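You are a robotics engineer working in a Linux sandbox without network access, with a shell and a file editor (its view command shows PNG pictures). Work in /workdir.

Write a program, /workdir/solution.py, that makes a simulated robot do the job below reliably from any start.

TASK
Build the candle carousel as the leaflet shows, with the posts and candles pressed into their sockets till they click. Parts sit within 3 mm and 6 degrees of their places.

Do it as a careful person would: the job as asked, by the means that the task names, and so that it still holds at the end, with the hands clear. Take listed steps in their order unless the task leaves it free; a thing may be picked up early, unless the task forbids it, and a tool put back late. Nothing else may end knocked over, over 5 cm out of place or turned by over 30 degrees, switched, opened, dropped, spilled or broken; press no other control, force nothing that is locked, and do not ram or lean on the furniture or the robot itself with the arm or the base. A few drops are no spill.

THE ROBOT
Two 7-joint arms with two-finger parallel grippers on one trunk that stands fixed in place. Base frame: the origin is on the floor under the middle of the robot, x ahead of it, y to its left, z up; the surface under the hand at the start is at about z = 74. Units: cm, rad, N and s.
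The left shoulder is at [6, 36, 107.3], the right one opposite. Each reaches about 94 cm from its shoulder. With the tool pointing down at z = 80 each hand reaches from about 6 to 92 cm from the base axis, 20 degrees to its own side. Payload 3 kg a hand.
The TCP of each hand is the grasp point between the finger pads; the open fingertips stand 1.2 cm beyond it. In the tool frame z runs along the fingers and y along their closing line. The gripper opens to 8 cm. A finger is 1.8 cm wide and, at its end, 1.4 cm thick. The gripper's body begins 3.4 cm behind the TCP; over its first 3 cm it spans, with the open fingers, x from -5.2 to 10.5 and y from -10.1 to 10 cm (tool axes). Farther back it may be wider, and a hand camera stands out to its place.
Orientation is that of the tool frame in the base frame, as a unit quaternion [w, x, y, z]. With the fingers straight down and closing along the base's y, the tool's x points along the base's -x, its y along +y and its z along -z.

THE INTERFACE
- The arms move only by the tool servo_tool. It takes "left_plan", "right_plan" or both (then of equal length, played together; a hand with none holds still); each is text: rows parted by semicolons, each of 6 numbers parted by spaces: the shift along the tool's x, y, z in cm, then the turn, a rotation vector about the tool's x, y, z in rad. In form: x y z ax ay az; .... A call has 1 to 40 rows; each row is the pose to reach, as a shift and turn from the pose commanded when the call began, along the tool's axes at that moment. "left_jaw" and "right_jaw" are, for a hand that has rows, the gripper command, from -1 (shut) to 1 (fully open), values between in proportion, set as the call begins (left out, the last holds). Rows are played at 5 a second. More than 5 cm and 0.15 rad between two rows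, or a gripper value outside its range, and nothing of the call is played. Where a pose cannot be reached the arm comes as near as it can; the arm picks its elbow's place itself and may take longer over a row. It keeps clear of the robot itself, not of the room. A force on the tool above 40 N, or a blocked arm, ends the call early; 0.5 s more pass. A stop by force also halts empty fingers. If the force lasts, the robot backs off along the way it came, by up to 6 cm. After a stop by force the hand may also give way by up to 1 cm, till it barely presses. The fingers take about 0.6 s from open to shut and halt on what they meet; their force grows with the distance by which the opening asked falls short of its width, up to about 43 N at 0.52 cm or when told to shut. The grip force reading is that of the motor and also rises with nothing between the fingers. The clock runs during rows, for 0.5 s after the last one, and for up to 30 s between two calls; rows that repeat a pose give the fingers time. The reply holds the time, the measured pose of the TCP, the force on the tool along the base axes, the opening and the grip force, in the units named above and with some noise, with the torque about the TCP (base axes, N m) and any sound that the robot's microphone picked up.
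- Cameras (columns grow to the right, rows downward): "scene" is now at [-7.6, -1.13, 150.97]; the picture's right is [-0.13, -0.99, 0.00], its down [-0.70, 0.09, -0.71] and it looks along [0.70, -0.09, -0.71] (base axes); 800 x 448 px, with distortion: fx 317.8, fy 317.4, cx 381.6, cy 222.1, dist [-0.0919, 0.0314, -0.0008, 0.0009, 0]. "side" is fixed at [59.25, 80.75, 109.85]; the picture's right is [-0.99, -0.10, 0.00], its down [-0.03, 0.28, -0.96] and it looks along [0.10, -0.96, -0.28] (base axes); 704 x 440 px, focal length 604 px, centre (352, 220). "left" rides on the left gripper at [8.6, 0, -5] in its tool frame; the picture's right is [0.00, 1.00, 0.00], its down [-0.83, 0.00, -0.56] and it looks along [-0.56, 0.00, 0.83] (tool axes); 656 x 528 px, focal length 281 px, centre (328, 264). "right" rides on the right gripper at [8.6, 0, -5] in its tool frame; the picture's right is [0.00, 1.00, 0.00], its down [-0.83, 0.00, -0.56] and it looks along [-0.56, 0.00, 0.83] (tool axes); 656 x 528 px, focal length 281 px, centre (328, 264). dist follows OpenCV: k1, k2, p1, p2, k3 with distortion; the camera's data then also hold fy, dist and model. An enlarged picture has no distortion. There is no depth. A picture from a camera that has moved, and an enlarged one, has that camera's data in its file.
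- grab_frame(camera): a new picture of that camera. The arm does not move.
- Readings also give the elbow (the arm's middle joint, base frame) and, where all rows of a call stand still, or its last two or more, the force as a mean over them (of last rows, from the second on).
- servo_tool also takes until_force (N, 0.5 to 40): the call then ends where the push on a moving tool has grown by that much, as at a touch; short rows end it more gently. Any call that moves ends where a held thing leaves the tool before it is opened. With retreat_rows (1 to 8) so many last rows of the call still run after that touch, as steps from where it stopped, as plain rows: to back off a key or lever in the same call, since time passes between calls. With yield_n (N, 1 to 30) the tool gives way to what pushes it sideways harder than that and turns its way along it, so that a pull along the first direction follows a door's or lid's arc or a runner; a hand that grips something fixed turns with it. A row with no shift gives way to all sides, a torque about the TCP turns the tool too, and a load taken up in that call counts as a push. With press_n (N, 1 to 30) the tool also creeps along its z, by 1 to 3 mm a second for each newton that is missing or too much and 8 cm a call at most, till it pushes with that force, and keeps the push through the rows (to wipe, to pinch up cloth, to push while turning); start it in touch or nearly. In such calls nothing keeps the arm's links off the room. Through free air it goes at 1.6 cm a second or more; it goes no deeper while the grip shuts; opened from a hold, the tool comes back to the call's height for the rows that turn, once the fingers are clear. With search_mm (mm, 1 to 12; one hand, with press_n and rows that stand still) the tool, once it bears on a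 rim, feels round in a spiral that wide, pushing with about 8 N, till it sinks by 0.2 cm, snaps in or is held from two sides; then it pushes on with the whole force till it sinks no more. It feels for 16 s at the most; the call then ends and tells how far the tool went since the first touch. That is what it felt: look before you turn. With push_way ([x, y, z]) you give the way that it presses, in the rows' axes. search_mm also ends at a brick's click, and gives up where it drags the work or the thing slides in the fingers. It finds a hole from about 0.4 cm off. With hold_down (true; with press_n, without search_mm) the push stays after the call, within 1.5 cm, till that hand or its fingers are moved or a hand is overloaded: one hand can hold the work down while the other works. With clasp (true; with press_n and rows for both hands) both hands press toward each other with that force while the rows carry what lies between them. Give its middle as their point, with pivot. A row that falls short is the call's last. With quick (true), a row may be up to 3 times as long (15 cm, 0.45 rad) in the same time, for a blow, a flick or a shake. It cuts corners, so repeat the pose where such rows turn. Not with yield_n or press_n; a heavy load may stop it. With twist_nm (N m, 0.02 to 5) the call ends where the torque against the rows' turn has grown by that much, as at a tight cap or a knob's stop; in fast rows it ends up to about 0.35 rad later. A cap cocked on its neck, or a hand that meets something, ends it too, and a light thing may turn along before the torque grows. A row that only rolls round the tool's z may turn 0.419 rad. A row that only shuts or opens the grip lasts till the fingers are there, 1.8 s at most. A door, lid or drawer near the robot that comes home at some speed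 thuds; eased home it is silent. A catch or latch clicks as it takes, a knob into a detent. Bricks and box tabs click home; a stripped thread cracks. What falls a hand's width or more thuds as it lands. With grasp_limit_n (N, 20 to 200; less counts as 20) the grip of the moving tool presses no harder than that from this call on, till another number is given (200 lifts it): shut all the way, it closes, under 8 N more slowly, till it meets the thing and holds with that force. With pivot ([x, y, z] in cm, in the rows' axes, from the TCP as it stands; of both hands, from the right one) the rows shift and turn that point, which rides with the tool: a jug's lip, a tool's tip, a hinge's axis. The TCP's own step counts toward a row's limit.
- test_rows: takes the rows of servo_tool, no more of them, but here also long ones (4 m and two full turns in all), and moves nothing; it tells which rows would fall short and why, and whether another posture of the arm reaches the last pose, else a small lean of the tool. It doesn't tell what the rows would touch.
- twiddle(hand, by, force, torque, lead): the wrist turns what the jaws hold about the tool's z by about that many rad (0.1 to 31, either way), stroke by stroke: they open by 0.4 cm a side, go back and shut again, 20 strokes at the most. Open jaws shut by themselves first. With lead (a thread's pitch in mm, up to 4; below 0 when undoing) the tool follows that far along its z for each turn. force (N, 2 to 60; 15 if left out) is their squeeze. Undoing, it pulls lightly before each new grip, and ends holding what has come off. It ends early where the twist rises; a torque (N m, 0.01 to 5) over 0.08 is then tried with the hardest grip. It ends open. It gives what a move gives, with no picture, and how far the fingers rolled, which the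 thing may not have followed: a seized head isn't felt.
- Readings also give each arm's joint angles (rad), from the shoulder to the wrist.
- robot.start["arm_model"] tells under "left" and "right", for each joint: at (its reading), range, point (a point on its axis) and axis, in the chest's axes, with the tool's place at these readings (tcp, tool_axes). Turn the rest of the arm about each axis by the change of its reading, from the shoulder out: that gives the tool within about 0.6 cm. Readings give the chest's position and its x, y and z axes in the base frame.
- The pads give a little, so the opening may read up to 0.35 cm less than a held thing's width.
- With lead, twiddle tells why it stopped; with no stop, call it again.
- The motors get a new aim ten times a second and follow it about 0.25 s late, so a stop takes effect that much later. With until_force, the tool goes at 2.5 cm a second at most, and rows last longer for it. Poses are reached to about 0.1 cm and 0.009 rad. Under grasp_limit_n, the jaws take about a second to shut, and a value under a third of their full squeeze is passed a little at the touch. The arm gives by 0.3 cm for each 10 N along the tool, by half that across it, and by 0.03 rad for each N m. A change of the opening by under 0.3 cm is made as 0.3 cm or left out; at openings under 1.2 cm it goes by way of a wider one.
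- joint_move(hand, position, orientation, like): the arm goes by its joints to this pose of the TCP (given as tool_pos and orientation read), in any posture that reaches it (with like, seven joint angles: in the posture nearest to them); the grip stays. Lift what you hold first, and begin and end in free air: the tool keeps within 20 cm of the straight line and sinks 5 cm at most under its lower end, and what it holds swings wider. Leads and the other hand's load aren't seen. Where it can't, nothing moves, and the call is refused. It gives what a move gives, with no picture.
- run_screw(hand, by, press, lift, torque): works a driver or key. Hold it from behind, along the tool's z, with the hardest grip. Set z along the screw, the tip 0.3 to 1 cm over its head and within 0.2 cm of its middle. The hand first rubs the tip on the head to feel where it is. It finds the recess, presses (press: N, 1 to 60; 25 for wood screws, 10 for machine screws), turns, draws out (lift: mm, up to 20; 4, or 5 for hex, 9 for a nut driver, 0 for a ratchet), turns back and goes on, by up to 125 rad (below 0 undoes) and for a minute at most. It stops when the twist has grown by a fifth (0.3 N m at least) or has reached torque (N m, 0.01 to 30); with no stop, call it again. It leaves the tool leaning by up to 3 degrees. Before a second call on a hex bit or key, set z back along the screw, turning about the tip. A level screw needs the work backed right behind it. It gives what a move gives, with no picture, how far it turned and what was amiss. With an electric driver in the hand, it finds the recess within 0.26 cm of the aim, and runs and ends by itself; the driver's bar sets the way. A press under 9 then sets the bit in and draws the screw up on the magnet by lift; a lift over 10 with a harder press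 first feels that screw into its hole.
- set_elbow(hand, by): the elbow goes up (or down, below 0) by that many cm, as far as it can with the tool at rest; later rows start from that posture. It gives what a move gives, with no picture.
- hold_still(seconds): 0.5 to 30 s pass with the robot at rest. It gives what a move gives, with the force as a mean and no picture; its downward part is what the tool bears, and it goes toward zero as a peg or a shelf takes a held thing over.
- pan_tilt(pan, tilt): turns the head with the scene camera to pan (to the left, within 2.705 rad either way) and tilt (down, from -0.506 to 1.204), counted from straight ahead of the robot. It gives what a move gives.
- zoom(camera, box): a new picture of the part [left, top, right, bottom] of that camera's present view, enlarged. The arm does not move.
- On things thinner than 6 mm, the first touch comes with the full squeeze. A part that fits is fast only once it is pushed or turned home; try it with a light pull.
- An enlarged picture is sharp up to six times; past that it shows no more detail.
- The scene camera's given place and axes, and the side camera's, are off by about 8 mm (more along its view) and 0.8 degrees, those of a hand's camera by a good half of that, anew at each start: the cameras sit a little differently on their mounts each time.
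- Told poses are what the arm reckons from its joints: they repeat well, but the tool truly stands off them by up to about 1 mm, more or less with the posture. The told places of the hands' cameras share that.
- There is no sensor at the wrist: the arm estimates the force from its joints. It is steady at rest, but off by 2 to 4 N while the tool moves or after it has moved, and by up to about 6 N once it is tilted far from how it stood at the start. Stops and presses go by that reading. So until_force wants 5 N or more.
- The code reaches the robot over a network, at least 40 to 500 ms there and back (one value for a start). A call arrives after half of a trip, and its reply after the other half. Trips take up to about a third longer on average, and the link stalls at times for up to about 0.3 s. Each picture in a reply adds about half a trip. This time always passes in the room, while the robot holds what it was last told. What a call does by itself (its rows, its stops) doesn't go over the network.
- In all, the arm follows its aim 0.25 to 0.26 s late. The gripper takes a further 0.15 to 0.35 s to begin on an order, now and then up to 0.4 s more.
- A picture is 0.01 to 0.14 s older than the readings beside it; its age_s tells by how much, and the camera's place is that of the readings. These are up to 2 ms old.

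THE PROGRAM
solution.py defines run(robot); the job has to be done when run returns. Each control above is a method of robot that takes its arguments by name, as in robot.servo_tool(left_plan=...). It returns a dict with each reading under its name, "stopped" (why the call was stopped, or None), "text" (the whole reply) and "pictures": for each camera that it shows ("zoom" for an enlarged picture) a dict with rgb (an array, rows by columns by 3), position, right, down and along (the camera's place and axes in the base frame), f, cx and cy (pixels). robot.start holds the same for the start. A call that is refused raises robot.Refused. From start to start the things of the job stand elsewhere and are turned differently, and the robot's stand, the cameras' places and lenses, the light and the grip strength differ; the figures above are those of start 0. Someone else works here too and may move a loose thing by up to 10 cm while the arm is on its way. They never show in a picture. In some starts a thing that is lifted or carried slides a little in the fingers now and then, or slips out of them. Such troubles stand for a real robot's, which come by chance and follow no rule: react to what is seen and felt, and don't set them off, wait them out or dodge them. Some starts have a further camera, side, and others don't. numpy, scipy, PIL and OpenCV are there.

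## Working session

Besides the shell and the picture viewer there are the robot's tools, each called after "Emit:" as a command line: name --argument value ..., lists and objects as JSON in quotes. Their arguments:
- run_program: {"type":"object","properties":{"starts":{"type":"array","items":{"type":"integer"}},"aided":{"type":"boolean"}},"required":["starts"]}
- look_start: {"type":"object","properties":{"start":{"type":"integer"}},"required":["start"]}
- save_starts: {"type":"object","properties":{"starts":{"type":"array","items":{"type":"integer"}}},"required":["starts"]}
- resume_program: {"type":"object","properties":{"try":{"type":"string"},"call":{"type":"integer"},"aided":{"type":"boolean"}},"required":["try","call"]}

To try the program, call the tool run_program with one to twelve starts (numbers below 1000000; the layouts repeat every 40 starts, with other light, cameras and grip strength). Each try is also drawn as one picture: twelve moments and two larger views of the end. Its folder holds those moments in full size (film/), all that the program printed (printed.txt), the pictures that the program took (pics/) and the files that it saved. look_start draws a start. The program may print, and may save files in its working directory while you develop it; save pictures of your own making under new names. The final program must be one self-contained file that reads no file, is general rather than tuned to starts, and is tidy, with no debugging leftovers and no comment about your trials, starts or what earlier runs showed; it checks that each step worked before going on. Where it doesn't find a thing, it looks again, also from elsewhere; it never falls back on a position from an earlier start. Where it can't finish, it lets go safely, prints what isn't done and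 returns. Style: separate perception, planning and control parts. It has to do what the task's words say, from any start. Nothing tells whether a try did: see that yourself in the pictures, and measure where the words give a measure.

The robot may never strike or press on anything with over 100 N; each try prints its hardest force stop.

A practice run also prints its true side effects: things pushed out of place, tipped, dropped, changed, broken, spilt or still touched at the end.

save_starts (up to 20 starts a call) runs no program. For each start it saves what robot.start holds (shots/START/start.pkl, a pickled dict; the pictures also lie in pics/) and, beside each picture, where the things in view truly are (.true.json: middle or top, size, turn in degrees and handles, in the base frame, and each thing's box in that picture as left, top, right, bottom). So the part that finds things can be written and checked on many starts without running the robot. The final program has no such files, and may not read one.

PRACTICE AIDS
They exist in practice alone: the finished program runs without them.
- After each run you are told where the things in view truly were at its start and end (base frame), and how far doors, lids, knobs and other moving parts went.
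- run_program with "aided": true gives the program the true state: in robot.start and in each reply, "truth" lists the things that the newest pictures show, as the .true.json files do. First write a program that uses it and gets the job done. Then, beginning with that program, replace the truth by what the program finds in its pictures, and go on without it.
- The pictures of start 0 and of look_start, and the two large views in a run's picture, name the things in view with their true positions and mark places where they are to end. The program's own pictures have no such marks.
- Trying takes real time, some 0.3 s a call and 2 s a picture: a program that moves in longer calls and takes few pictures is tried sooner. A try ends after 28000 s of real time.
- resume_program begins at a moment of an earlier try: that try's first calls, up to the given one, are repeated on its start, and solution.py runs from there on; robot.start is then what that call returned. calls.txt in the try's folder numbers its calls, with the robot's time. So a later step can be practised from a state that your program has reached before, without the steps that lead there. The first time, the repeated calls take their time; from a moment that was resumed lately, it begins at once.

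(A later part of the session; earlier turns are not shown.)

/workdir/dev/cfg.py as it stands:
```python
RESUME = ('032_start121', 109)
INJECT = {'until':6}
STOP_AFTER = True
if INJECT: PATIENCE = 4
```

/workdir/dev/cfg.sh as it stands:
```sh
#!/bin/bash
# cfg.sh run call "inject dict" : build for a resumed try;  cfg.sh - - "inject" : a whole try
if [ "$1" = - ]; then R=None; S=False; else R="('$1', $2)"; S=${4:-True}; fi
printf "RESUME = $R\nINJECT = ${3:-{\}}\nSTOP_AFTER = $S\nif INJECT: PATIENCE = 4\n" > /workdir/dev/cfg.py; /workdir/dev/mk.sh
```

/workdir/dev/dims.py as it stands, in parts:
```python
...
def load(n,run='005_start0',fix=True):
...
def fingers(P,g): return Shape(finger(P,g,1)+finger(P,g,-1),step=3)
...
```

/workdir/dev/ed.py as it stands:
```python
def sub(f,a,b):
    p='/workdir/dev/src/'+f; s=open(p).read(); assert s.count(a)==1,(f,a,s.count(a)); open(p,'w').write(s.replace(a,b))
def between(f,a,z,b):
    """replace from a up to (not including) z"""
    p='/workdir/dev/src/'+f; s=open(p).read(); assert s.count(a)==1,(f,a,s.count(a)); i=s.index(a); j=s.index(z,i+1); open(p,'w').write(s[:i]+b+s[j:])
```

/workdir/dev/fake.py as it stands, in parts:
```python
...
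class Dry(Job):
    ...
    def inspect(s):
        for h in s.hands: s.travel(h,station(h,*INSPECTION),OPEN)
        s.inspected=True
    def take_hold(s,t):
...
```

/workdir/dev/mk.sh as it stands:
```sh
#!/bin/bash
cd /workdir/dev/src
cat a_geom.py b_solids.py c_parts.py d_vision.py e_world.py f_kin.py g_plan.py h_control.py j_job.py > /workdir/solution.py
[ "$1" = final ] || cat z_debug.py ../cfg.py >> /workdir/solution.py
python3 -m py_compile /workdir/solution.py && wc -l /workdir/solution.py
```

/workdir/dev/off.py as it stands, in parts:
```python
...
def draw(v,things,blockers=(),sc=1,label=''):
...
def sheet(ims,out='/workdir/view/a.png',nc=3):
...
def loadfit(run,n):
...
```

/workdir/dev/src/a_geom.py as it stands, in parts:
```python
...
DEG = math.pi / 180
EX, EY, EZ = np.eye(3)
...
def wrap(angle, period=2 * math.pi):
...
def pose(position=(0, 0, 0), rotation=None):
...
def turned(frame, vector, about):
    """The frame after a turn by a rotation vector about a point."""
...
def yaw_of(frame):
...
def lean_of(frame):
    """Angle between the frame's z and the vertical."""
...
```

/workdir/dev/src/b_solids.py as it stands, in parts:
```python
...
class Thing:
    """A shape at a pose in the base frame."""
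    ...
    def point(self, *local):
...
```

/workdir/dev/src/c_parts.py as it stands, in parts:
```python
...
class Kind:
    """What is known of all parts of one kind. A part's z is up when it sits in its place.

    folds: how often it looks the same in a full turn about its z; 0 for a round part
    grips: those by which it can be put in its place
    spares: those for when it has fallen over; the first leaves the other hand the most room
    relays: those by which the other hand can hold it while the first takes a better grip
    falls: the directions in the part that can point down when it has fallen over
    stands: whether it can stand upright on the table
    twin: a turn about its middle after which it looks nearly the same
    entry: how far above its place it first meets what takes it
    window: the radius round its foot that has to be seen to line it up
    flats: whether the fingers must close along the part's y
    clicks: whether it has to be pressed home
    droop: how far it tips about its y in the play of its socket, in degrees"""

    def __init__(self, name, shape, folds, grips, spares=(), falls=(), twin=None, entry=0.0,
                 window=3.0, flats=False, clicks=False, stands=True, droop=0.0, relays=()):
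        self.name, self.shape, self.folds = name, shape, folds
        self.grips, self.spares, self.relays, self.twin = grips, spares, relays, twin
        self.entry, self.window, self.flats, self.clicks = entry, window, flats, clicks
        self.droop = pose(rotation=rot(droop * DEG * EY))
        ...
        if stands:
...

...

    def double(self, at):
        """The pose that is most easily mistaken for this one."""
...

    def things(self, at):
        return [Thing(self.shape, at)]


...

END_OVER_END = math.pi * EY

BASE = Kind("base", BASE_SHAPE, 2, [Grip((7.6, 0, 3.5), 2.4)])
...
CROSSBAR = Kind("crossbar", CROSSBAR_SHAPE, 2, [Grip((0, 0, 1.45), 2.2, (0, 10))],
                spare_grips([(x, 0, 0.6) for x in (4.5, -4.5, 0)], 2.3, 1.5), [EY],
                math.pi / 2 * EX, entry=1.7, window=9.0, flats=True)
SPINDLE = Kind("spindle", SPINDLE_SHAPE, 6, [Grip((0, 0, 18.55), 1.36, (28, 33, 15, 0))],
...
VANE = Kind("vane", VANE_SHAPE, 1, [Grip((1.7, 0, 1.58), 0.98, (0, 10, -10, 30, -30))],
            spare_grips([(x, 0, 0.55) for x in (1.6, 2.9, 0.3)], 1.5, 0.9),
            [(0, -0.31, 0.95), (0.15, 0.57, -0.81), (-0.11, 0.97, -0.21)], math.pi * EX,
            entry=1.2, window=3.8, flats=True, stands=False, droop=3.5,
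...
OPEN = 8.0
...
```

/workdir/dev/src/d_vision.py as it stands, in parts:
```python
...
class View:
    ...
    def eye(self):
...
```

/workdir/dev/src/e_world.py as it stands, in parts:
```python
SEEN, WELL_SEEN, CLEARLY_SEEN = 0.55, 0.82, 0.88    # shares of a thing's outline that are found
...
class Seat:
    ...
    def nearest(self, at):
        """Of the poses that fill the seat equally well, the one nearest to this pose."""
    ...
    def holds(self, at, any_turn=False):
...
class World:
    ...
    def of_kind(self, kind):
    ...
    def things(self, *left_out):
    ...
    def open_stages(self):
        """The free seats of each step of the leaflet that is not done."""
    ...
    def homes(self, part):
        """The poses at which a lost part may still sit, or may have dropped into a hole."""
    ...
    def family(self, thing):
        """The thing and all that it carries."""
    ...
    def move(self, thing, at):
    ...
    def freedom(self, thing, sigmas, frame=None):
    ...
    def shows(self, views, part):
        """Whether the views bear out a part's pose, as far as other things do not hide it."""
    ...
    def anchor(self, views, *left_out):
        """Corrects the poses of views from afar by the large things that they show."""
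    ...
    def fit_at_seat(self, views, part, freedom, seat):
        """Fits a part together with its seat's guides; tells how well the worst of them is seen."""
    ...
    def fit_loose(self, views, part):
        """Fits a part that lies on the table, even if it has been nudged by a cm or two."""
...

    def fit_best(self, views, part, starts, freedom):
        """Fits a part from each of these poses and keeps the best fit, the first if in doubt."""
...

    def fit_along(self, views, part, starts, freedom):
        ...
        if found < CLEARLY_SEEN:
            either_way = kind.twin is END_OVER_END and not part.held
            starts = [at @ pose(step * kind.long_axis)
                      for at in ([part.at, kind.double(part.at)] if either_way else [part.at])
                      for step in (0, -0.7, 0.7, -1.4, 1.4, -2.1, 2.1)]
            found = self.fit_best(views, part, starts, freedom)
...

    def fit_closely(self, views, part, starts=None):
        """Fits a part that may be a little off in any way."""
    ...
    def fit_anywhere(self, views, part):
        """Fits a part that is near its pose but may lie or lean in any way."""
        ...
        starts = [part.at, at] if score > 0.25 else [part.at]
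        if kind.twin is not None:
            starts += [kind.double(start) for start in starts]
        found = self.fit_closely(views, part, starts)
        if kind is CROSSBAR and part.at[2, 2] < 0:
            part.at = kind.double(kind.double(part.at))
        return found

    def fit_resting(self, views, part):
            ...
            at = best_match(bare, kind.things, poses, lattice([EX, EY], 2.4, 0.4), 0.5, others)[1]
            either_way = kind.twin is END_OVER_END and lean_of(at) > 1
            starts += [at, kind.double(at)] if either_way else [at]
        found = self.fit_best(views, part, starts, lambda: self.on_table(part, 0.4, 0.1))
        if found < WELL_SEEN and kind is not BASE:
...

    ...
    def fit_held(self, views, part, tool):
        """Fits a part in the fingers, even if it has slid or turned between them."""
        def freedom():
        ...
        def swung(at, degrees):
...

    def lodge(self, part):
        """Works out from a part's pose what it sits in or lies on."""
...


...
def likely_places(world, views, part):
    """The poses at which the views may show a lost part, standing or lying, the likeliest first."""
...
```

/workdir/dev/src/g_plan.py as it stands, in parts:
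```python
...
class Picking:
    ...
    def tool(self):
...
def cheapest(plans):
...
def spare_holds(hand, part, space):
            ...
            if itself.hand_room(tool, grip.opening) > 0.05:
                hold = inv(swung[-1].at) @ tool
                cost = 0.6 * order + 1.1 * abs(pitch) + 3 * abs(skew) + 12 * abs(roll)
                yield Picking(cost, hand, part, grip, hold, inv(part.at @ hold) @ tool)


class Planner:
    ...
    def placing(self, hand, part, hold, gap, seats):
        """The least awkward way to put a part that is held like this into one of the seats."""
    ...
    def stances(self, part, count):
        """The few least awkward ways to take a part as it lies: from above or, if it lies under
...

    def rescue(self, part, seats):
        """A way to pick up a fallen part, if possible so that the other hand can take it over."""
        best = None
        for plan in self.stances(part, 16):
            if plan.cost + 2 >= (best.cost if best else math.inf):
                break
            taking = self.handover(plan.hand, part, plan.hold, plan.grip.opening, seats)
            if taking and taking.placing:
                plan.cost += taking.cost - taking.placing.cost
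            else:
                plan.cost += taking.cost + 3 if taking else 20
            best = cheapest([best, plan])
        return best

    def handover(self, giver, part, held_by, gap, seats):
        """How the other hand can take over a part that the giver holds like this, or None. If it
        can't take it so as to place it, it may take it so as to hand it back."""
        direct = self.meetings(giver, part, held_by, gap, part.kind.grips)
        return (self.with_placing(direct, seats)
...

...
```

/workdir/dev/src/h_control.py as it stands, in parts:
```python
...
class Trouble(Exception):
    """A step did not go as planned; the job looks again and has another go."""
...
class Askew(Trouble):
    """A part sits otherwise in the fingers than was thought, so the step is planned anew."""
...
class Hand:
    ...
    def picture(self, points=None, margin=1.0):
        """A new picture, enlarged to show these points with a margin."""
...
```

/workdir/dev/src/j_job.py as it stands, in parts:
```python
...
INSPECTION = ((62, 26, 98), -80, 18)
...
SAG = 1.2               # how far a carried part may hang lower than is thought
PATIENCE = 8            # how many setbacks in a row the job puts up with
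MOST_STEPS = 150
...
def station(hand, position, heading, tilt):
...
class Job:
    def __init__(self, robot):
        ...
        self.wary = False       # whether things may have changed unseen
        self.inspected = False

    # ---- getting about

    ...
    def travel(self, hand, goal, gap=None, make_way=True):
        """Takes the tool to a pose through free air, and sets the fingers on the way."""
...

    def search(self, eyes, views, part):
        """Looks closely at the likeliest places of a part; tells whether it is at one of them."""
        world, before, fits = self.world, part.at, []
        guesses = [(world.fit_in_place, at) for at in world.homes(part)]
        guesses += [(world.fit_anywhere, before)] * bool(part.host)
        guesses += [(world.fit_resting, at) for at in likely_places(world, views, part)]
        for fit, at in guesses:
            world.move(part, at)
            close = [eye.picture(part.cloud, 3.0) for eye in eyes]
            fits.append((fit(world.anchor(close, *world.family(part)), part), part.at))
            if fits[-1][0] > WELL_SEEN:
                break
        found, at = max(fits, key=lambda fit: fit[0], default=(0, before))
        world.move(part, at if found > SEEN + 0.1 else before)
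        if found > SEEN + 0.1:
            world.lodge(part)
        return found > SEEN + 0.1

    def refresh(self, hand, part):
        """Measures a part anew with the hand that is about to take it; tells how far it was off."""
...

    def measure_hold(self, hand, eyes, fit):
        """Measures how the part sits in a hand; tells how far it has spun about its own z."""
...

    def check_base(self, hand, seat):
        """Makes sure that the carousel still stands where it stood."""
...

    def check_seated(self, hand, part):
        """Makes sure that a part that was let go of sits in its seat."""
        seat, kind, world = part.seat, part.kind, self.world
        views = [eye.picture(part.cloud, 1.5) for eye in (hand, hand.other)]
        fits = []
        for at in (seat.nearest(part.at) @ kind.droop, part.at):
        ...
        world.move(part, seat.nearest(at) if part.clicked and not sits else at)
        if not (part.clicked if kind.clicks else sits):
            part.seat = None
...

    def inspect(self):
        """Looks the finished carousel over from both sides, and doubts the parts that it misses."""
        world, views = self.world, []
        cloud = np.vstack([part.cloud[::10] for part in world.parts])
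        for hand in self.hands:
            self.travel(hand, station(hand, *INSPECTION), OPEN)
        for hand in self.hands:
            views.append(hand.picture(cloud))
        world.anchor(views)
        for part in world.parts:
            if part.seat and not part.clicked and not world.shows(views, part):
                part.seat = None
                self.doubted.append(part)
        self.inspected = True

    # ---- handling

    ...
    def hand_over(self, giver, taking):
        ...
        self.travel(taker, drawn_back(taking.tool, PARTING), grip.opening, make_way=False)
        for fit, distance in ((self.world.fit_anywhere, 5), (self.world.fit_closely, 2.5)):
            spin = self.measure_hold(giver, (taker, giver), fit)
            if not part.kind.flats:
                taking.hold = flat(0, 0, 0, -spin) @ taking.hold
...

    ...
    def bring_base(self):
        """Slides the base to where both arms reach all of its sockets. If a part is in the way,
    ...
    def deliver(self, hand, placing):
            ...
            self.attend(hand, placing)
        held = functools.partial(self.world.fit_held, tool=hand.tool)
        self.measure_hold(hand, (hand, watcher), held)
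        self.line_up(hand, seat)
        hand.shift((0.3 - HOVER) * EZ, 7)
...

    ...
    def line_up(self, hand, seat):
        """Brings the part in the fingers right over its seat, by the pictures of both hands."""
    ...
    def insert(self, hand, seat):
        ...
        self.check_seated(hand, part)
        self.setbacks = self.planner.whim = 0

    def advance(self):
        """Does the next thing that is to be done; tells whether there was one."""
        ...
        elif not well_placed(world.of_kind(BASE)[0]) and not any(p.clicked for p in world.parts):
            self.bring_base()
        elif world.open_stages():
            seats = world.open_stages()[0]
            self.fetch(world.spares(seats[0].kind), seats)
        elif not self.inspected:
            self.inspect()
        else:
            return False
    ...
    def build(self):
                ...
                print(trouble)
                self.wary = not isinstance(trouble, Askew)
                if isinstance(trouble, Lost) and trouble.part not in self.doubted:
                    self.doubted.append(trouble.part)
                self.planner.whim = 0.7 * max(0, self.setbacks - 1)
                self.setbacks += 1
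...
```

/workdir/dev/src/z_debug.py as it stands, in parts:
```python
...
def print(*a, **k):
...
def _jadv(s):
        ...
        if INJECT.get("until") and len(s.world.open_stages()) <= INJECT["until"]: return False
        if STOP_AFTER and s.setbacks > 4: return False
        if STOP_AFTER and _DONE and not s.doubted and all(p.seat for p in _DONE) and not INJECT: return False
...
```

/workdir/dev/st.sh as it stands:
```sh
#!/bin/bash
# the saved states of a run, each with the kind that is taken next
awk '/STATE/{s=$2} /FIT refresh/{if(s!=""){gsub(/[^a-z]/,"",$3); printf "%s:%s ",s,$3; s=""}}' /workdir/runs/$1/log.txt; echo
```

```bash
cd /workdir/dev; python3 - <<'E'
from ed import *
sub('c_parts.py','    twin: a turn about its middle after which it looks nearly the same','    twins: turns about its middle after which it looks much the same')
sub('c_parts.py','falls=(), twin=None, entry=0.0,','falls=(), twins=(), entry=0.0,')
sub('c_parts.py','self.relays, self.twin = grips, spares, relays, twin','self.relays, self.twins = grips, spares, relays, twins')
between('c_parts.py','    def double(self','    def things(self, at):\n        return [Thing(self.shape, at)]','''    def doubles(self, at):
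        """The poses that are most easily mistaken for this one."""
        return [at @ turned(np.eye(4), twin, self.shape.centre) for twin in self.twins]

''')
sub('c_parts.py','END_OVER_END = math.pi * EY\n','END_OVER_END = [math.pi * EY]\nROLLED = [quarter * 90 * DEG * EX for quarter in (1, 2, 3)]\n')
sub('c_parts.py','''2.3, 1.5), [EY],
                math.pi / 2 * EX, entry=1.7''','''2.3, 1.5), [EY], ROLLED,
                entry=1.7''')
sub('c_parts.py','for x in (1.6, 2.9, 0.3)], 1.5, 0.9)','for x in (1.9, 0.3)], 1.5, 0.9)')
sub('c_parts.py','(-0.11, 0.97, -0.21)], math.pi * EX,','(-0.11, 0.97, -0.21)], ROLLED,')
sub('e_world.py','''            either_way = kind.twin is END_OVER_END and not part.held
            starts = [at @ pose(step * kind.long_axis)
                      for at in ([part.at, kind.double(part.at)] if either_way else [part.at])
''','''            either_way = kind.twins is END_OVER_END and not part.held
            starts = [at @ pose(step * kind.long_axis)
                      for at in [part.at] + kind.doubles(part.at) * either_way
''')
sub('e_world.py','''        if kind.twin is not None:
            starts += [kind.double(start) for start in starts]
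''','''        starts += [double for start in starts for double in kind.doubles(start)]
''')
sub('e_world.py','part.at = kind.double(kind.double(part.at))','part.at = kind.doubles(part.at)[1]')
sub('e_world.py','''            either_way = kind.twin is END_OVER_END and lean_of(at) > 1
            starts += [at, kind.double(at)] if either_way else [at]
''','''            either_way = kind.twins is END_OVER_END and lean_of(at) > 1
            starts += [at] + kind.doubles(at) * either_way
''')
sub('g_plan.py','''                hold = inv(swung[-1].at) @ tool
''','''                hold = inv(swung[-1].at) @ tool
                if part.kind.flats:    # the fingers roll it till they lie on two of its faces
                    cant = wrap(math.atan2(hold[2, 1], hold[1, 1]), 90 * DEG)
                    hold = turned(hold, -cant * EX, grip.point)
''')
between('g_plan.py','    def rescue(self','    def handover(self','''    def rescue(self, part, seats):
        """A way to pick up a fallen part, if possible so that it can be put in its place by this
        hand or by the other."""
        best = None
        for plan in self.stances(part, 16):
            if plan.cost >= (best.cost if best else math.inf):
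                break
            task = plan.hand, part, plan.hold, plan.grip.opening, seats
            if not self.placing(*task):
                taking = self.handover(*task)
                if taking and taking.placing:
                    plan.cost += taking.cost - taking.placing.cost
                else:
                    plan.cost += taking.cost + 3 if taking else 20
            best = cheapest([best, plan])
        return best

''')
sub('j_job.py','PATIENCE = 8            #','PATIENCE = 12           #')
sub('j_job.py','self.planner.whim = 0.7 * max(0, self.setbacks - 1)','self.planner.whim = 0.7 * np.clip(self.setbacks - 1, 0, 5)')
sub('j_job.py','''        held = functools.partial(self.world.fit_held, tool=hand.tool)
        self.measure_hold(hand, (hand, watcher), held)
''','''        fit = functools.partial(self.world.fit_held, tool=hand.tool)
        self.measure_hold(hand, (hand, watcher),
                          fit if hand.grip in part.kind.grips else self.world.fit_anywhere)
''')
sub('j_job.py','''        self.inspected = False

''','''        self.unchecked = False  # whether the carousel is due to be looked over

''')
between('j_job.py','    def inspect(self','    # ---- handling','''    def inspect(self):
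        """Looks the carousel over from both sides, and doubts the parts that it misses."""
        world = self.world
        built = world.family(world.of_kind(BASE)[0])
        for hand in self.hands:
            self.travel(hand, station(hand, *INSPECTION), OPEN)
        cloud = np.vstack([part.cloud[::10] for part in built])
        views = world.anchor([hand.picture(cloud) for hand in self.hands])
        for part in built:
            if part.seat and not part.clicked and not world.shows(views, part):
                part.seat = None
                self.doubted.append(part)
        self.unchecked = False

''')
sub('j_job.py','''        self.setbacks = self.planner.whim = 0
''','''        self.setbacks = self.planner.whim = 0
        self.unchecked |= not self.world.open_stages()
''')
sub('j_job.py','''            self.bring_base()
        elif world.open_stages():''','''            self.bring_base()
        elif self.unchecked:
            self.inspect()
        elif world.open_stages():''')
sub('j_job.py','''        elif not self.inspected:
            self.inspect()
''','')
sub('j_job.py','''                self.wary = not isinstance(trouble, Askew)
''','''                self.wary = not isinstance(trouble, Askew)
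                self.unchecked |= self.wary and any(part.seat for part in self.world.parts)
''')
E
sed -i 's/s.inspected=True/s.unchecked=False/' fake.py; sed -i 's/PATIENCE = 4/PATIENCE = 6/' cfg.sh; sed -i 's/s.setbacks > 4: return False/s.setbacks > 6: return False/' src/z_debug.py
for r in 027_start83 027_start88 027_start99; do ./st.sh $r | tr ' ' '\n' | grep vane | tr '\n' ' '; grep -h INJECT /workdir/runs/$r/printed.txt | tail -2;  done; timeout 500 python3 fake.py 0 1 | tail -2
```

```text
474:vane 496:vane 521:vane 547:vane 566:vane 586:vane 606:vane 356 INJECT drop candle [81.2 32.  91.5] gap 0.0
485 INJECT drop vane [ 86.2 -28.8  95.2] gap 0.0
408:vane 428:vane 489:vane 516:vane 540:vane 567:vane 587:vane 421 INJECT drop vane [ 83.2 -19.7  99. ] gap 0.0
580 INJECT drop vane [ 63.9 -12.7  99.2] gap 0.0
434:vane 461:vane 491:vane 382 INJECT drop spindle [ 78.8   1.3 103.3] gap 0.0
476 INJECT drop vane [ 69.8  -3.2 102. ] gap 0.0
The carousel is built.
1 calls 306 rows 1978 minslack 0.09 swivel 0.78 worst (3.7, 'vane') site [65. -2.] 27s
```

```bash
cd /workdir/dev; ./st.sh 031_start98 | tr ' ' '\n' | grep -E "vane|spindle" | tr '\n' ' '; ./cfg.sh 031_start98 372 "{'any':dict(vane=1.)}" False
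```

```text
342:spindle 372:vane 404:vane 433:vane 462:vane 491:vane 517:vane 2812 /workdir/solution.py
```

Emit:
resume_program --try "031_start98" --call 372 --aided true

```text
start 98: the program ran to its end; ended at 1120 s after 151 calls; force stops 0; side effects: none; picture: runs/034_start98/film.png
truly, at the start (base frame, cm): carousel base middle [77.9, -8.6, 75.8], turned -89.0 degrees; carousel turntable middle [64.2, 21.3, 75.5], turned -77.0 degrees; wooden fir tree middle [82.6, 26.8, 77.1], turned 90.0 degrees; wooden fir tree middle [82.3, 18.5, 77.1], turned 107.0 degrees; carousel crossbar middle [60.9, -14.4, 74.6], turned -109.0 degrees; fan spindle middle [89.1, 12.4, 84.3], turned -90.0 degrees; fan vane middle [64.0, -38.1, 77.7], turned -90.0 degrees; fan vane middle [68.4, -28.8, 77.7], turned 90.0 degrees; fan vane middle [72.8, -38.1, 77.7], turned -90.0 degrees; fan vane middle [77.2, -28.8, 77.7], turned 90.0 degrees; fan vane middle [81.6, -38.1, 77.7], turned -90.0 degrees; fan vane middle [86.0, -28.8, 77.7], turned 90.0 degrees; carousel post middle [89.0, 24.7, 82.4], turned 90.0 degrees; carousel post middle [89.0, 19.3, 82.4], turned 90.0 degrees; small taper candle middle [70.2, 32.0, 78.3], turned 90.0 degrees; small taper candle middle [75.7, 32.0, 78.3], turned 90.0 degrees
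truly, at the end (base frame, cm): carousel base middle [65.9, -1.3, 75.8], turned -43.0 degrees; carousel turntable middle [65.9, -1.2, 78.0], turned -44.0 degrees; wooden fir tree middle [68.4, 1.4, 80.3], turned -15.0 degrees; wooden fir tree middle [63.3, -3.9, 80.3], turned -1.0 degrees; carousel crossbar middle [66.0, -1.3, 90.1], turned 137.0 degrees; fan spindle middle [66.0, -1.3, 87.4], turned -102.0 degrees; fan vane middle [64.0, -38.1, 77.7], turned -90.0 degrees; fan vane middle [68.4, -28.8, 77.7], turned 90.0 degrees; fan vane middle [72.8, -38.1, 77.7], turned -90.0 degrees; fan vane middle [77.2, -28.8, 77.7], turned 90.0 degrees; fan vane middle [59.5, -21.9, 74.9], turned 91.0 degrees; fan vane middle [64.6, -8.1, 94.9], turned -102.0 degrees; carousel post middle [71.4, -6.5, 83.6], turned 92.0 degrees; carousel post middle [60.4, 3.9, 83.6], turned 137.0 degrees; small taper candle middle [57.2, -3.2, 79.5], turned 92.0 degrees; small taper candle middle [67.3, 7.4, 79.5], turned 3.0 degrees
385 INJECT drop vane [75.3 -4.9 99. ] gap 0.0
385 the vane slipped out of the fingers
409 the vane has shifted in the fingers
442 INJECT drop vane [ 80.3 -30.9  99. ] gap 0.0
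442 the vane slipped out of the fingers
467 the vane is not seen well in the fingers
477 the vane is not seen well in the fingers
488 the vane is not seen well in the fingers
497 the vane is not seen well in the fingers
508 the vane is not seen well in the fingers
515 there is no free way for the left arm
523 Not done: 5 x vane
523 calls 523 real 477 cpu 45
```

```bash
cd /workdir/dev; W=160 ./br.sh 034_start98 396 412; echo ...;  W=160 ./br.sh 034_start98 443 480; cd ../runs/034_start98; ls fit_4[56]*.jpg
```

```text
397 right travel<take_hold<pick p=[75.64 -15.59 82.02] gap=4.0
   FIT refresh vane 0.96 76.8 -17.73 74.68 -55.6 36.0 | vane 76.7 -17.8 74.7 -59.0 36
399 right take_hold<pick<fetch p=[75.69 -15.49 81.04] gap=4.0
400 right take_hold<pick<fetch p=[75.72 -15.54 76.0] gap=4.0
401 right set_gap<grasp<take_hold p=[75.73 -15.54 76.03] gap=0.93
402 right pick<fetch p=[75.69 -15.55 77.31] gap=0.92
403 left watch<attend<deliver p=[63.33 21.82 108.09] gap=8.0
405 right travel<deliver<forward p=[75.72 -15.61 101.56] gap=0.92
406 right travel<deliver<forward p=[62.11 -2.64 101.6] gap=0.92
407 right travel<deliver<forward p=[61.99 -2.66 100.1] gap=0.92
   FIT fit_along vane 0.88 59.58 -3.36 99.76 -162.6 4.7 | vane 59.6 -3.4 99.7 -163.0 4
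## the vane has shifted in the fingers
410 left watch<attend<deliver p=[63.26 21.89 117.64] gap=8.0
411 left watch<attend<deliver p=[72.8 10.45 117.72] gap=8.0
...
443 right back_off<take_stock p=[79.29 -28.34 105.46] gap=0.0
444 left travel<take_stock p=[62.97 17.98 105.94] gap=8.0
445 right travel<take_stock p=[63.02 -17.98 106.04] gap=8.0
   FIT fit_resting vane 0.96 86.89 -41.38 74.91 121.2 161.9 | vane 86.8 -41.3 74.9 121.0 163
450 left travel<inspect p=[62.07 25.96 97.95] gap=8.0
451 right travel<inspect p=[61.96 -25.99 98.01] gap=8.0
454 right travel<take_hold<pick p=[88.19 -43.57 81.45] gap=4.0
   FIT refresh vane 0.92 86.83 -41.27 74.93 121.3 161.9 | vane 86.8 -41.3 74.9 121.0 163
456 right take_hold<pick<fetch p=[88.1 -43.46 80.58] gap=4.0
457 right take_hold<pick<fetch p=[88.14 -43.45 75.53] gap=4.0
458 right set_gap<grasp<take_hold p=[88.14 -43.44 75.53] gap=1.14
459 right pick<fetch p=[88.11 -43.45 76.78] gap=1.14
460 left rest<rest_both<forward p=[59.95 46.0 104.0] gap=8.0
461 right rest<rest_both<forward p=[88.1 -43.45 103.98] gap=1.14
462 right rest<rest_both<forward p=[60.02 -45.99 103.99] gap=1.14
463 set_e right raise_elbow<forward p=[59.99 -45.98 103.95] gap=1.14
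 TEXT ['right hand out of reach approached as far as the arm can: row 1'] STOP None
464 right travel<hand_over<forward p=[58.9 13.26 101.93] gap=1.14
465 left travel<hand_over<forward p=[64.75 23.12 115.68] gap=1.7
   FIT fit_along vane 0.5 60.06 14.98 103.56 11.1 82.3 | vane 59.6 14.1 103.9 58.0 116
## the vane is not seen well in the fingers
468 right back_off<take_stock p=[58.9 13.17 106.98] gap=1.14
469 right rest<back_off<take_stock p=[60.1 -45.97 104.05] gap=1.13
470 left travel<take_stock p=[63.05 17.91 105.94] gap=8.0
472 left rest<rest_both<forward p=[59.96 45.97 104.03] gap=8.0
473 set_e right raise_elbow<forward p=[60.11 -45.96 104.05] gap=1.13
 TEXT ['right hand out of reach approached as far as the arm can: row 1'] STOP None
474 right travel<hand_over<forward p=[58.92 13.16 101.89] gap=1.13
475 left travel<hand_over<forward p=[64.67 23.14 115.58] gap=1.7
   FIT fit_along vane 0.55 59.62 14.73 103.55 -87.9 124.9 | vane 59.5 14.0 103.8 58.0 116
## the vane is not seen well in the fingers
478 right back_off<take_stock p=[58.85 13.16 106.87] gap=1.13
479 right rest<back_off<take_stock p=[60.09 -46.02 104.14] gap=1.13
480 left travel<take_stock p=[63.02 17.9 105.98] gap=7.97
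fit_455.jpg
fit_467.jpg
```

```bash
cd /workdir/dev; cat > t2.py <<'E'
exec(open('/workdir/dev/off.py').read())
run=sys.argv[1]; n=int(sys.argv[2])
w,V,T,d=loadfit(run,n); p=T[0]
sheet([draw(v,[p],w.things(p)) for v in V],nc=2)
for v in V: print(v.blockers[0].at)
print([t for t in d['truth'] if 'vane' in t['name'] and t['centre'][2]>96])
E
python3 t2.py 034_start98 467; grep -A30 "^467 " ../runs/034_start98/log.txt | grep FIT | cut -c1-90
```

```text
[[ -0.94  -0.12  -0.31  64.75]
 [  0.06   0.86  -0.51  23.12]
 [  0.33  -0.5   -0.8  115.68]
 [  0.     0.     0.     1.  ]]
[[ -0.4   -0.87   0.31  58.92]
 [ -0.68   0.5    0.53  13.24]
 [ -0.61   0.    -0.79 101.94]
 [  0.     0.     0.     1.  ]]
[{'name': 'fan vane', 'centre': [59.6, 14.1, 103.9], 'size': [10.2, 3.8, 3.0], 'yaw': 58.0, 'tilt': 116, 'foot_top_z': [98.5, 109.3]}]
   FIT fit_along [('vane', 0.39, [59.83, 15.13, 104.0], -108.6, 125.7)] moves [array([-0.0
   FIT fit_along [('vane', 0.41, [59.8, 15.13, 104.03], -105.1, 126.2)] moves [array([-0.0
   FIT fit_along [('vane', 0.44, [58.93, 13.32, 102.71], -79.1, 110.7)] moves [array([-0.2
   FIT fit_along [('vane', 0.48, [58.92, 13.44, 102.92], -81.6, 111.7)] moves [array([-0.0
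   FIT fit_along [('vane', 0.5, [60.06, 14.99, 103.59], 11.2, 82.4)] moves [array([-0.17, 
   FIT fit_along [('vane', 0.5, [60.06, 14.98, 103.56], 11.1, 82.3)] moves [array([ 0.  , 
   FIT fit_along [('vane', 0.39, [60.26, 15.56, 103.61], 65.8, 53.5)] moves [array([0.15, 
   FIT fit_along [('vane', 0.47, [60.31, 15.57, 103.55], 66.9, 52.7)] moves [array([ 0.05,
   FIT fit_along [('vane', 0.47, [59.54, 15.14, 103.62], 122.7, 97.8)] moves [array([-0.26
   FIT fit_along [('vane', 0.47, [59.55, 15.15, 103.63], 124.1, 98.1)] moves [array([ 0.01
   FIT fit_along [('vane', 0.23, [59.51, 13.15, 102.23], -4.7, 78.8)] moves [array([  0.04
   FIT fit_along [('vane', 0.24, [59.43, 13.16, 102.15], -5.4, 79.3)] moves [array([-0.08,
   FIT fit_along [('vane', 0.37, [59.17, 14.22, 102.73], 75.4, 74.1)] moves [array([-0.07,
   FIT fit_along [('vane', 0.42, [59.21, 14.42, 103.03], 73.1, 73.6)] moves [array([ 0.04,
   FIT fit_along [('vane', 0.27, [59.04, 13.37, 102.35], 158.9, 101.8)] moves [array([ 0.0
```

View /workdir/view/a.png

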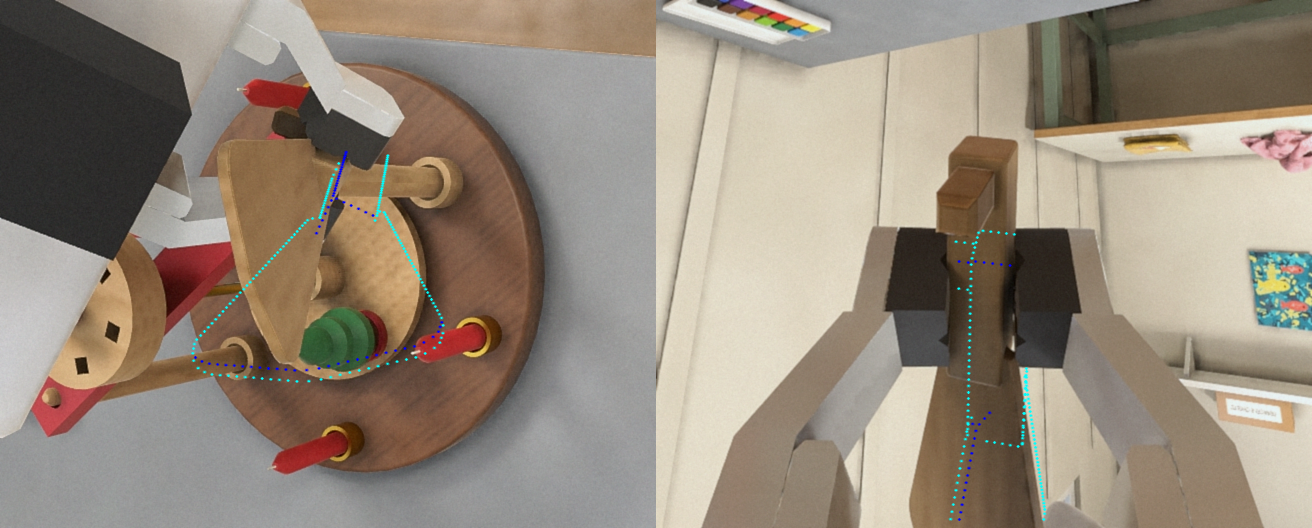

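```bash
cd /workdir/dev; cat > t2.py <<'E'
exec(open('/workdir/dev/off.py').read())
run='034_start98'
w0,V0,T0,d0=loadfit(run,455); p0=T0[0]; w0.fit_loose(V0,p0); tool0=V0[0].blockers[0].at.copy(); tool0[:3,3]=(88.14,-43.44,75.53)
hold=inv(p0.at)@tool0; print(hold)
w,V,T,d=loadfit(run,467); p=T[0]; p.held=True; tool=V[1].blockers[0].at
ims=[]
for cant in (0,18,-18):
    p.at=tool@inv(turned(hold,cant*DEG*EX,np.array([1.9,0,.55]))); print(cant,p.middle,lean_of(p.at)/DEG,yaw_of(p.at)/DEG)
    if cant==0: ims+=[draw(v,[p],w.things(p)) for v in V]
    a=p.at
    print('  closely',w.fit_closely(V,p),p.middle,lean_of(p.at)/DEG); p.at=a
    print('  held',w.fit_held(V,p,tool),p.middle,lean_of(p.at)/DEG)
    if cant==0: ims+=[draw(v,[p],w.things(p)) for v in V]; print(inv(p.at)@tool)
sheet([cv2.resize(i,None,fx=.75,fy=.75) for i in ims],nc=2)
E
python3 t2.py
```

```text
[[-0.88 -0.42 -0.24  2.07]
 [ 0.46 -0.86 -0.2   0.17]
 [-0.12 -0.29  0.95 -0.29]
 [ 0.    0.    0.    1.  ]]
0 [ 60.78  14.31 103.41] 132.7092773423106 -132.71275121384116
  closely 0.2599368489863782 [ 60.72  15.03 103.95] 128.4057125839911
  held 0.342427045067432 [ 60.1   14.86 103.65] 128.50639190067545
[[-0.95 -0.19 -0.25  2.04]
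 [ 0.23 -0.96 -0.16  0.38]
 [-0.21 -0.21  0.95 -0.2 ]
 [ 0.    0.    0.    1.  ]]
18 [ 60.75  14.39 103.41] 133.22288432605097 -174.35060364640256
  closely 0.2605481557150625 [ 60.64  14.42 103.69] 124.9715079293833
  held 0.32781926371214815 [ 59.81  14.27 101.14] 135.074053595828
-18 [ 60.83  14.25 103.39] 127.25219408002638 -95.67680994787061
  closely 0.2473471366564708 [ 60.56  14.85 103.75] 118.49837888921397
  held 0.36483359646118313 [ 60.51  15.63 104.87] 114.22662872099191
```

View /workdir/view/a.png

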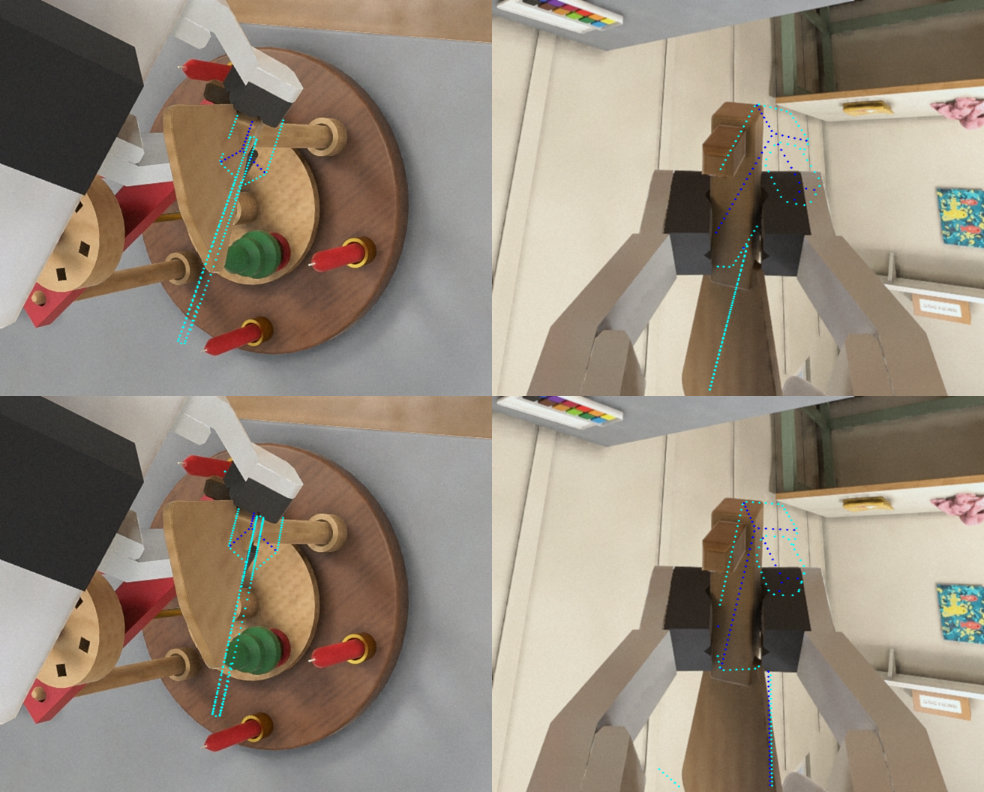

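```bash
cd /workdir/dev; cat > t2.py <<'E'
exec(open('/workdir/dev/off.py').read())
run='034_start98'
w0,V0,T0,d0=loadfit(run,455); p0=T0[0]; w0.fit_loose(V0,p0); tool0=V0[0].blockers[0].at.copy(); tool0[:3,3]=(88.14,-43.44,75.53)
for sk in (25,-25):
    h=inv(turned(p0.at,sk*DEG*EZ,p0.point(1.9,0,.55)))@tool0
    if abs(h[0,1])<.2: hold=h
print(hold, math.atan2(hold[2,1],hold[1,1])/DEG)
w,V,T,d=loadfit(run,467); p=T[0]; p.held=True; tool=V[1].blockers[0].at
ims=[]
for cant in (0,-18):
    p.at=tool@inv(turned(hold,cant*DEG*EX,np.array([1.9,0,.55]))); print(cant,p.middle,lean_of(p.at)/DEG,yaw_of(p.at)/DEG)
    if cant==0: ims+=[draw(v,[p],w.things(p)) for v in V]
    a=p.at
    print('  closely',w.fit_closely(V,p),p.middle,lean_of(p.at)/DEG); p.at=a
    print('  held',w.fit_held(V,p,tool),p.middle,lean_of(p.at)/DEG)
    if cant==0: ims+=[draw(v,[p],w.things(p)) for v in V]; print(inv(p.at)@tool)
sheet([cv2.resize(i,None,fx=.75,fy=.75) for i in ims],nc=2)
E
python3 t2.py
```

```text
[[-0.97  0.01 -0.26  2.09]
 [ 0.08 -0.95 -0.3   0.25]
 [-0.25 -0.31  0.92 -0.26]
 [ 0.    0.    0.    1.  ]] -161.70303474493647
0 [ 59.86  15.   103.58] 125.01289871166628 -156.0312037525201
  closely 0.36585589749205183 [ 59.81  15.07 103.84] 117.30943852033556
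  held 0.3907853849956032 [ 59.56  13.93 101.74] 147.82103248449408
[[-0.98 -0.17  0.14  3.88]
 [ 0.11 -0.93 -0.35  0.13]
 [ 0.19 -0.33  0.93 -0.34]
 [ 0.    0.    0.    1.  ]]
-18 [ 59.92  14.95 103.59] 127.22159177800951 -120.69006172991499
  closely 0.5391266521005356 [ 59.71  14.9  103.53] 125.97234149009363
  held 0.9048101473007141 [ 59.54  14.27 104.08] 116.24662543109103
```

View /workdir/view/a.png

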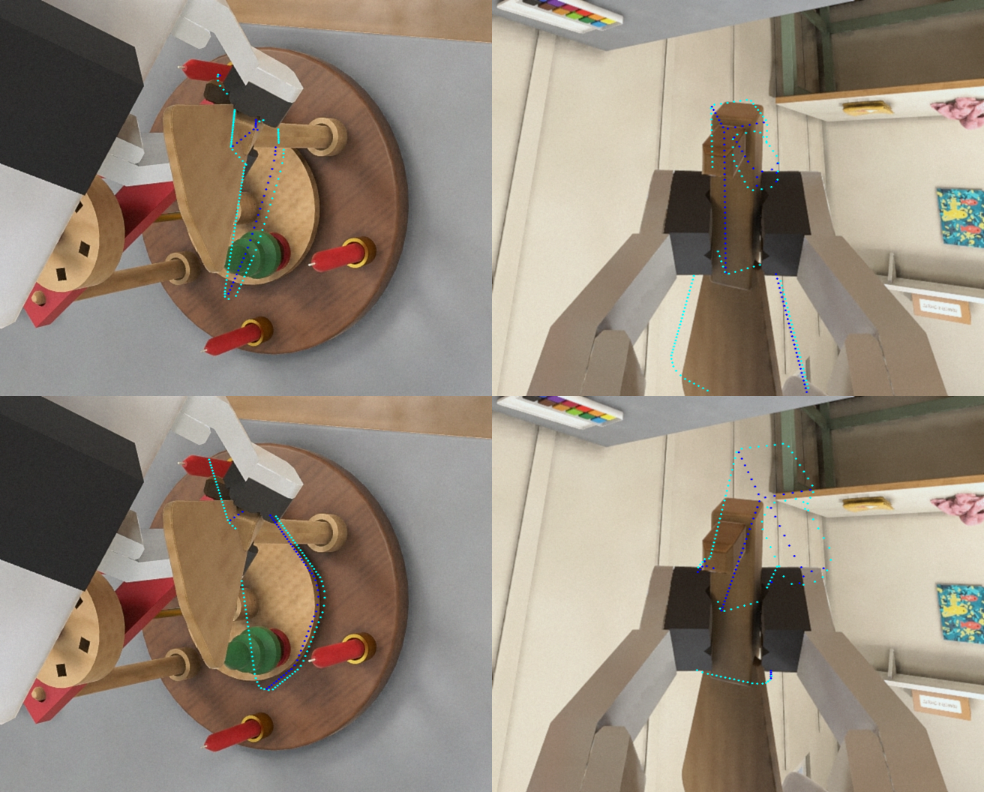

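```bash
cd /workdir/dev; python3 - <<'E'
from ed import *
sub('e_world.py','''    def fit_best(self, views''','''    def best_of(self, part, attempts, enough):
        """Tries fits of a part, each from its own pose, till one is good enough; keeps the best."""
        fits = [(0, part.at)]
        for fit, at in attempts:
            self.move(part, at)
            fits.append((fit(), part.at))
            if fits[-1][0] > enough:
                break
        found, at = max(fits, key=lambda fit: fit[0])
        self.move(part, at)
        return found

    def fit_best(self, views''')
sub('e_world.py','''    def lodge(self, part):''','''    def fit_retrieved(self, views, part, tool):
        """Fits a part that was picked up as it lay, and may have rolled over in the fingers."""
        def held():
            self.fit_held(views, part, tool)
            return self.fit_closely(views, part)

        attempts = [(held, part.at), (lambda: self.fit_anywhere(views, part), part.at)]
        attempts += [(held, at) for at in part.kind.doubles(part.at) if part.kind.flats]
        return self.best_of(part, attempts, WELL_SEEN)

    def lodge(self, part):''')
between('j_job.py','    def search(self','    def refresh(self','''    def search(self, eyes, views, part):
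        """Looks closely at the likeliest places of a part; tells whether it is at one of them."""
        def look(fit):
            close = [eye.picture(part.cloud, 3.0) for eye in eyes]
            return fit(world.anchor(close, *world.family(part)), part)

        world, before = self.world, part.at
        guesses = [(world.fit_in_place, at) for at in world.homes(part)]
        guesses += [(world.fit_anywhere, before)] * bool(part.host)
        guesses += [(world.fit_resting, at) for at in likely_places(world, views, part)]
        attempts = [(functools.partial(look, fit), at) for fit, at in guesses]
        if world.best_of(part, attempts, WELL_SEEN) < SEEN + 0.1:
            world.move(part, before)
            return False
        world.lodge(part)
        return True

''')
between('j_job.py','    def measure_hold(self','    def check_base(self','''    def measure_hold(self, hand):
        """Measures how the part sits in a hand; tells how far it has spun about its own z."""
        part, before, world = hand.load, Thing(hand.load.shape, hand.load.at), self.world
        views = [eye.picture(part.cloud, 2.5) for eye in (hand, hand.other)]
        fit = world.fit_held if hand.placing_grip else world.fit_retrieved
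        if fit(views, part, hand.tool) < SEEN:
            world.move(part, before.at)
            raise Trouble(f"the {part.kind.name} is not seen well in the fingers")
        hand.hold = inv(part.at) @ hand.tool
        if cKDTree(before.cloud).query(part.cloud)[0].max() > 0.8:
            raise Askew(f"the {part.kind.name} has shifted in the fingers")
        return yaw_of(inv(before.at) @ part.at)

''')
sub('j_job.py','''    def measure_hold(self, hand):''','''    def measure_hold(self, hand, eyes):''')
sub('j_job.py','''for eye in (hand, hand.other)]
        fit = world.fit_held if hand.placing_grip else world.fit_retrieved''','''for eye in eyes]
        fit = world.fit_held if hand.grip in part.kind.grips else world.fit_retrieved''')
between('j_job.py','        fit = functools.partial(self.world.fit_held','        self.line_up(hand, seat)','''        self.measure_hold(hand, (hand, watcher))
''')
sub('j_job.py','''        for fit, distance in ((self.world.fit_anywhere, 5), (self.world.fit_closely, 2.5)):
            spin = self.measure_hold(giver, (taker, giver), fit)
''','''        for distance in (5, 2.5):
            spin = self.measure_hold(giver, (taker, giver))
''')
between('j_job.py','''        seat, kind, world = part.seat, part.kind, self.world
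''','''        if not (part.clicked if kind.clicks else sits):''','''        def fit():
            play = world.freedom(part, (0.15, 0.15, 0.3, 0.03, 0.03, 0.08))
            return world.fit_at_seat(views, part, play, seat)

        seat, kind, world = part.seat, part.kind, self.world
        views = [eye.picture(part.cloud, 1.5) for eye in (hand, hand.other)]
        attempts = [(fit, seat.nearest(part.at) @ kind.droop), (fit, part.at)]
        sits = world.best_of(part, attempts, 0.8) > SEEN and seat.holds(part.at)
        if part.clicked and not sits:
            world.move(part, seat.nearest(part.at))
''')
E
./st.sh 034_start98; ./cfg.sh 034_start98 453 "{'any':dict(vane=1.)}" False
```

```text
372:vane 396:vane 427:vane 453:vane 
2831 /workdir/solution.py
```

Emit:
resume_program --try "034_start98" --call 453 --aided true

```text
start 98: the program ran to its end; ended at 2297 s after 513 calls; force stops 0; side effects: cc vane on the floor; picture: runs/035_start98/film.png
truly, at the start (base frame, cm): carousel base middle [77.9, -8.6, 75.8], turned -89.0 degrees; carousel turntable middle [64.2, 21.3, 75.5], turned -77.0 degrees; wooden fir tree middle [82.6, 26.8, 77.1], turned 90.0 degrees; wooden fir tree middle [82.3, 18.5, 77.1], turned 107.0 degrees; carousel crossbar middle [60.9, -14.4, 74.6], turned -109.0 degrees; fan spindle middle [89.1, 12.4, 84.3], turned -90.0 degrees; fan vane middle [64.0, -38.1, 77.7], turned -90.0 degrees; fan vane middle [68.4, -28.8, 77.7], turned 90.0 degrees; fan vane middle [72.8, -38.1, 77.7], turned -90.0 degrees; fan vane middle [77.2, -28.8, 77.7], turned 90.0 degrees; fan vane middle [81.6, -38.1, 77.7], turned -90.0 degrees; fan vane middle [86.0, -28.8, 77.7], turned 90.0 degrees; carousel post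 middle [89.0, 24.7, 82.4], turned 90.0 degrees; carousel post middle [89.0, 19.3, 82.4], turned 90.0 degrees; small taper candle middle [70.2, 32.0, 78.3], turned 90.0 degrees; small taper candle middle [75.7, 32.0, 78.3], turned 90.0 degrees
truly, at the end (base frame, cm): carousel base middle [65.9, -1.3, 75.8], turned -43.0 degrees; carousel turntable middle [65.9, -1.2, 78.0], turned -44.0 degrees; wooden fir tree middle [68.4, 1.4, 80.3], turned -15.0 degrees; wooden fir tree middle [63.3, -3.9, 80.3], turned -1.0 degrees; carousel crossbar middle [66.0, -1.3, 90.1], turned 137.0 degrees; fan spindle middle [65.9, -1.3, 87.4], turned -103.0 degrees; fan vane middle [64.0, -38.1, 77.7], turned -90.0 degrees; fan vane middle [68.4, -28.8, 77.7], turned 90.0 degrees; fan vane middle [72.8, -38.1, 77.7], turned -90.0 degrees; fan vane middle [77.2, -28.8, 77.7], turned 90.0 degrees; fan vane middle [47.7, 66.7, 0.7], turned -176.0 degrees; fan vane middle [59.5, -3.4, 95.0], turned -163.0 degrees; carousel post middle [71.4, -6.5, 83.6], turned 92.0 degrees; carousel post middle [60.4, 3.9, 83.6], turned 137.0 degrees; small taper candle middle [57.2, -3.2, 79.5], turned 92.0 degrees; small taper candle middle [67.3, 7.4, 79.5], turned 3.0 degrees
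456 the vane is not where it was
479 INJECT drop vane [ 72.  -18.2 102.8] gap 0.0
479 the vane slipped out of the fingers
520 the vane has shifted in the fingers
529 the vane is not where it was
559 the vane is not where it was
583 the vane has shifted in the fingers
648 INJECT drop vane [60.5 21.8 98.8] gap 0.0
648 the vane slipped out of the fingers
698 not found: vane
746 not found: vane
788 the vane is not where it was
845 the vane is not where it was
904 the vane is not where it was
963 the vane is not where it was
966 Not done: 5 x vane
966 calls 966 real 1051 cpu 537
```

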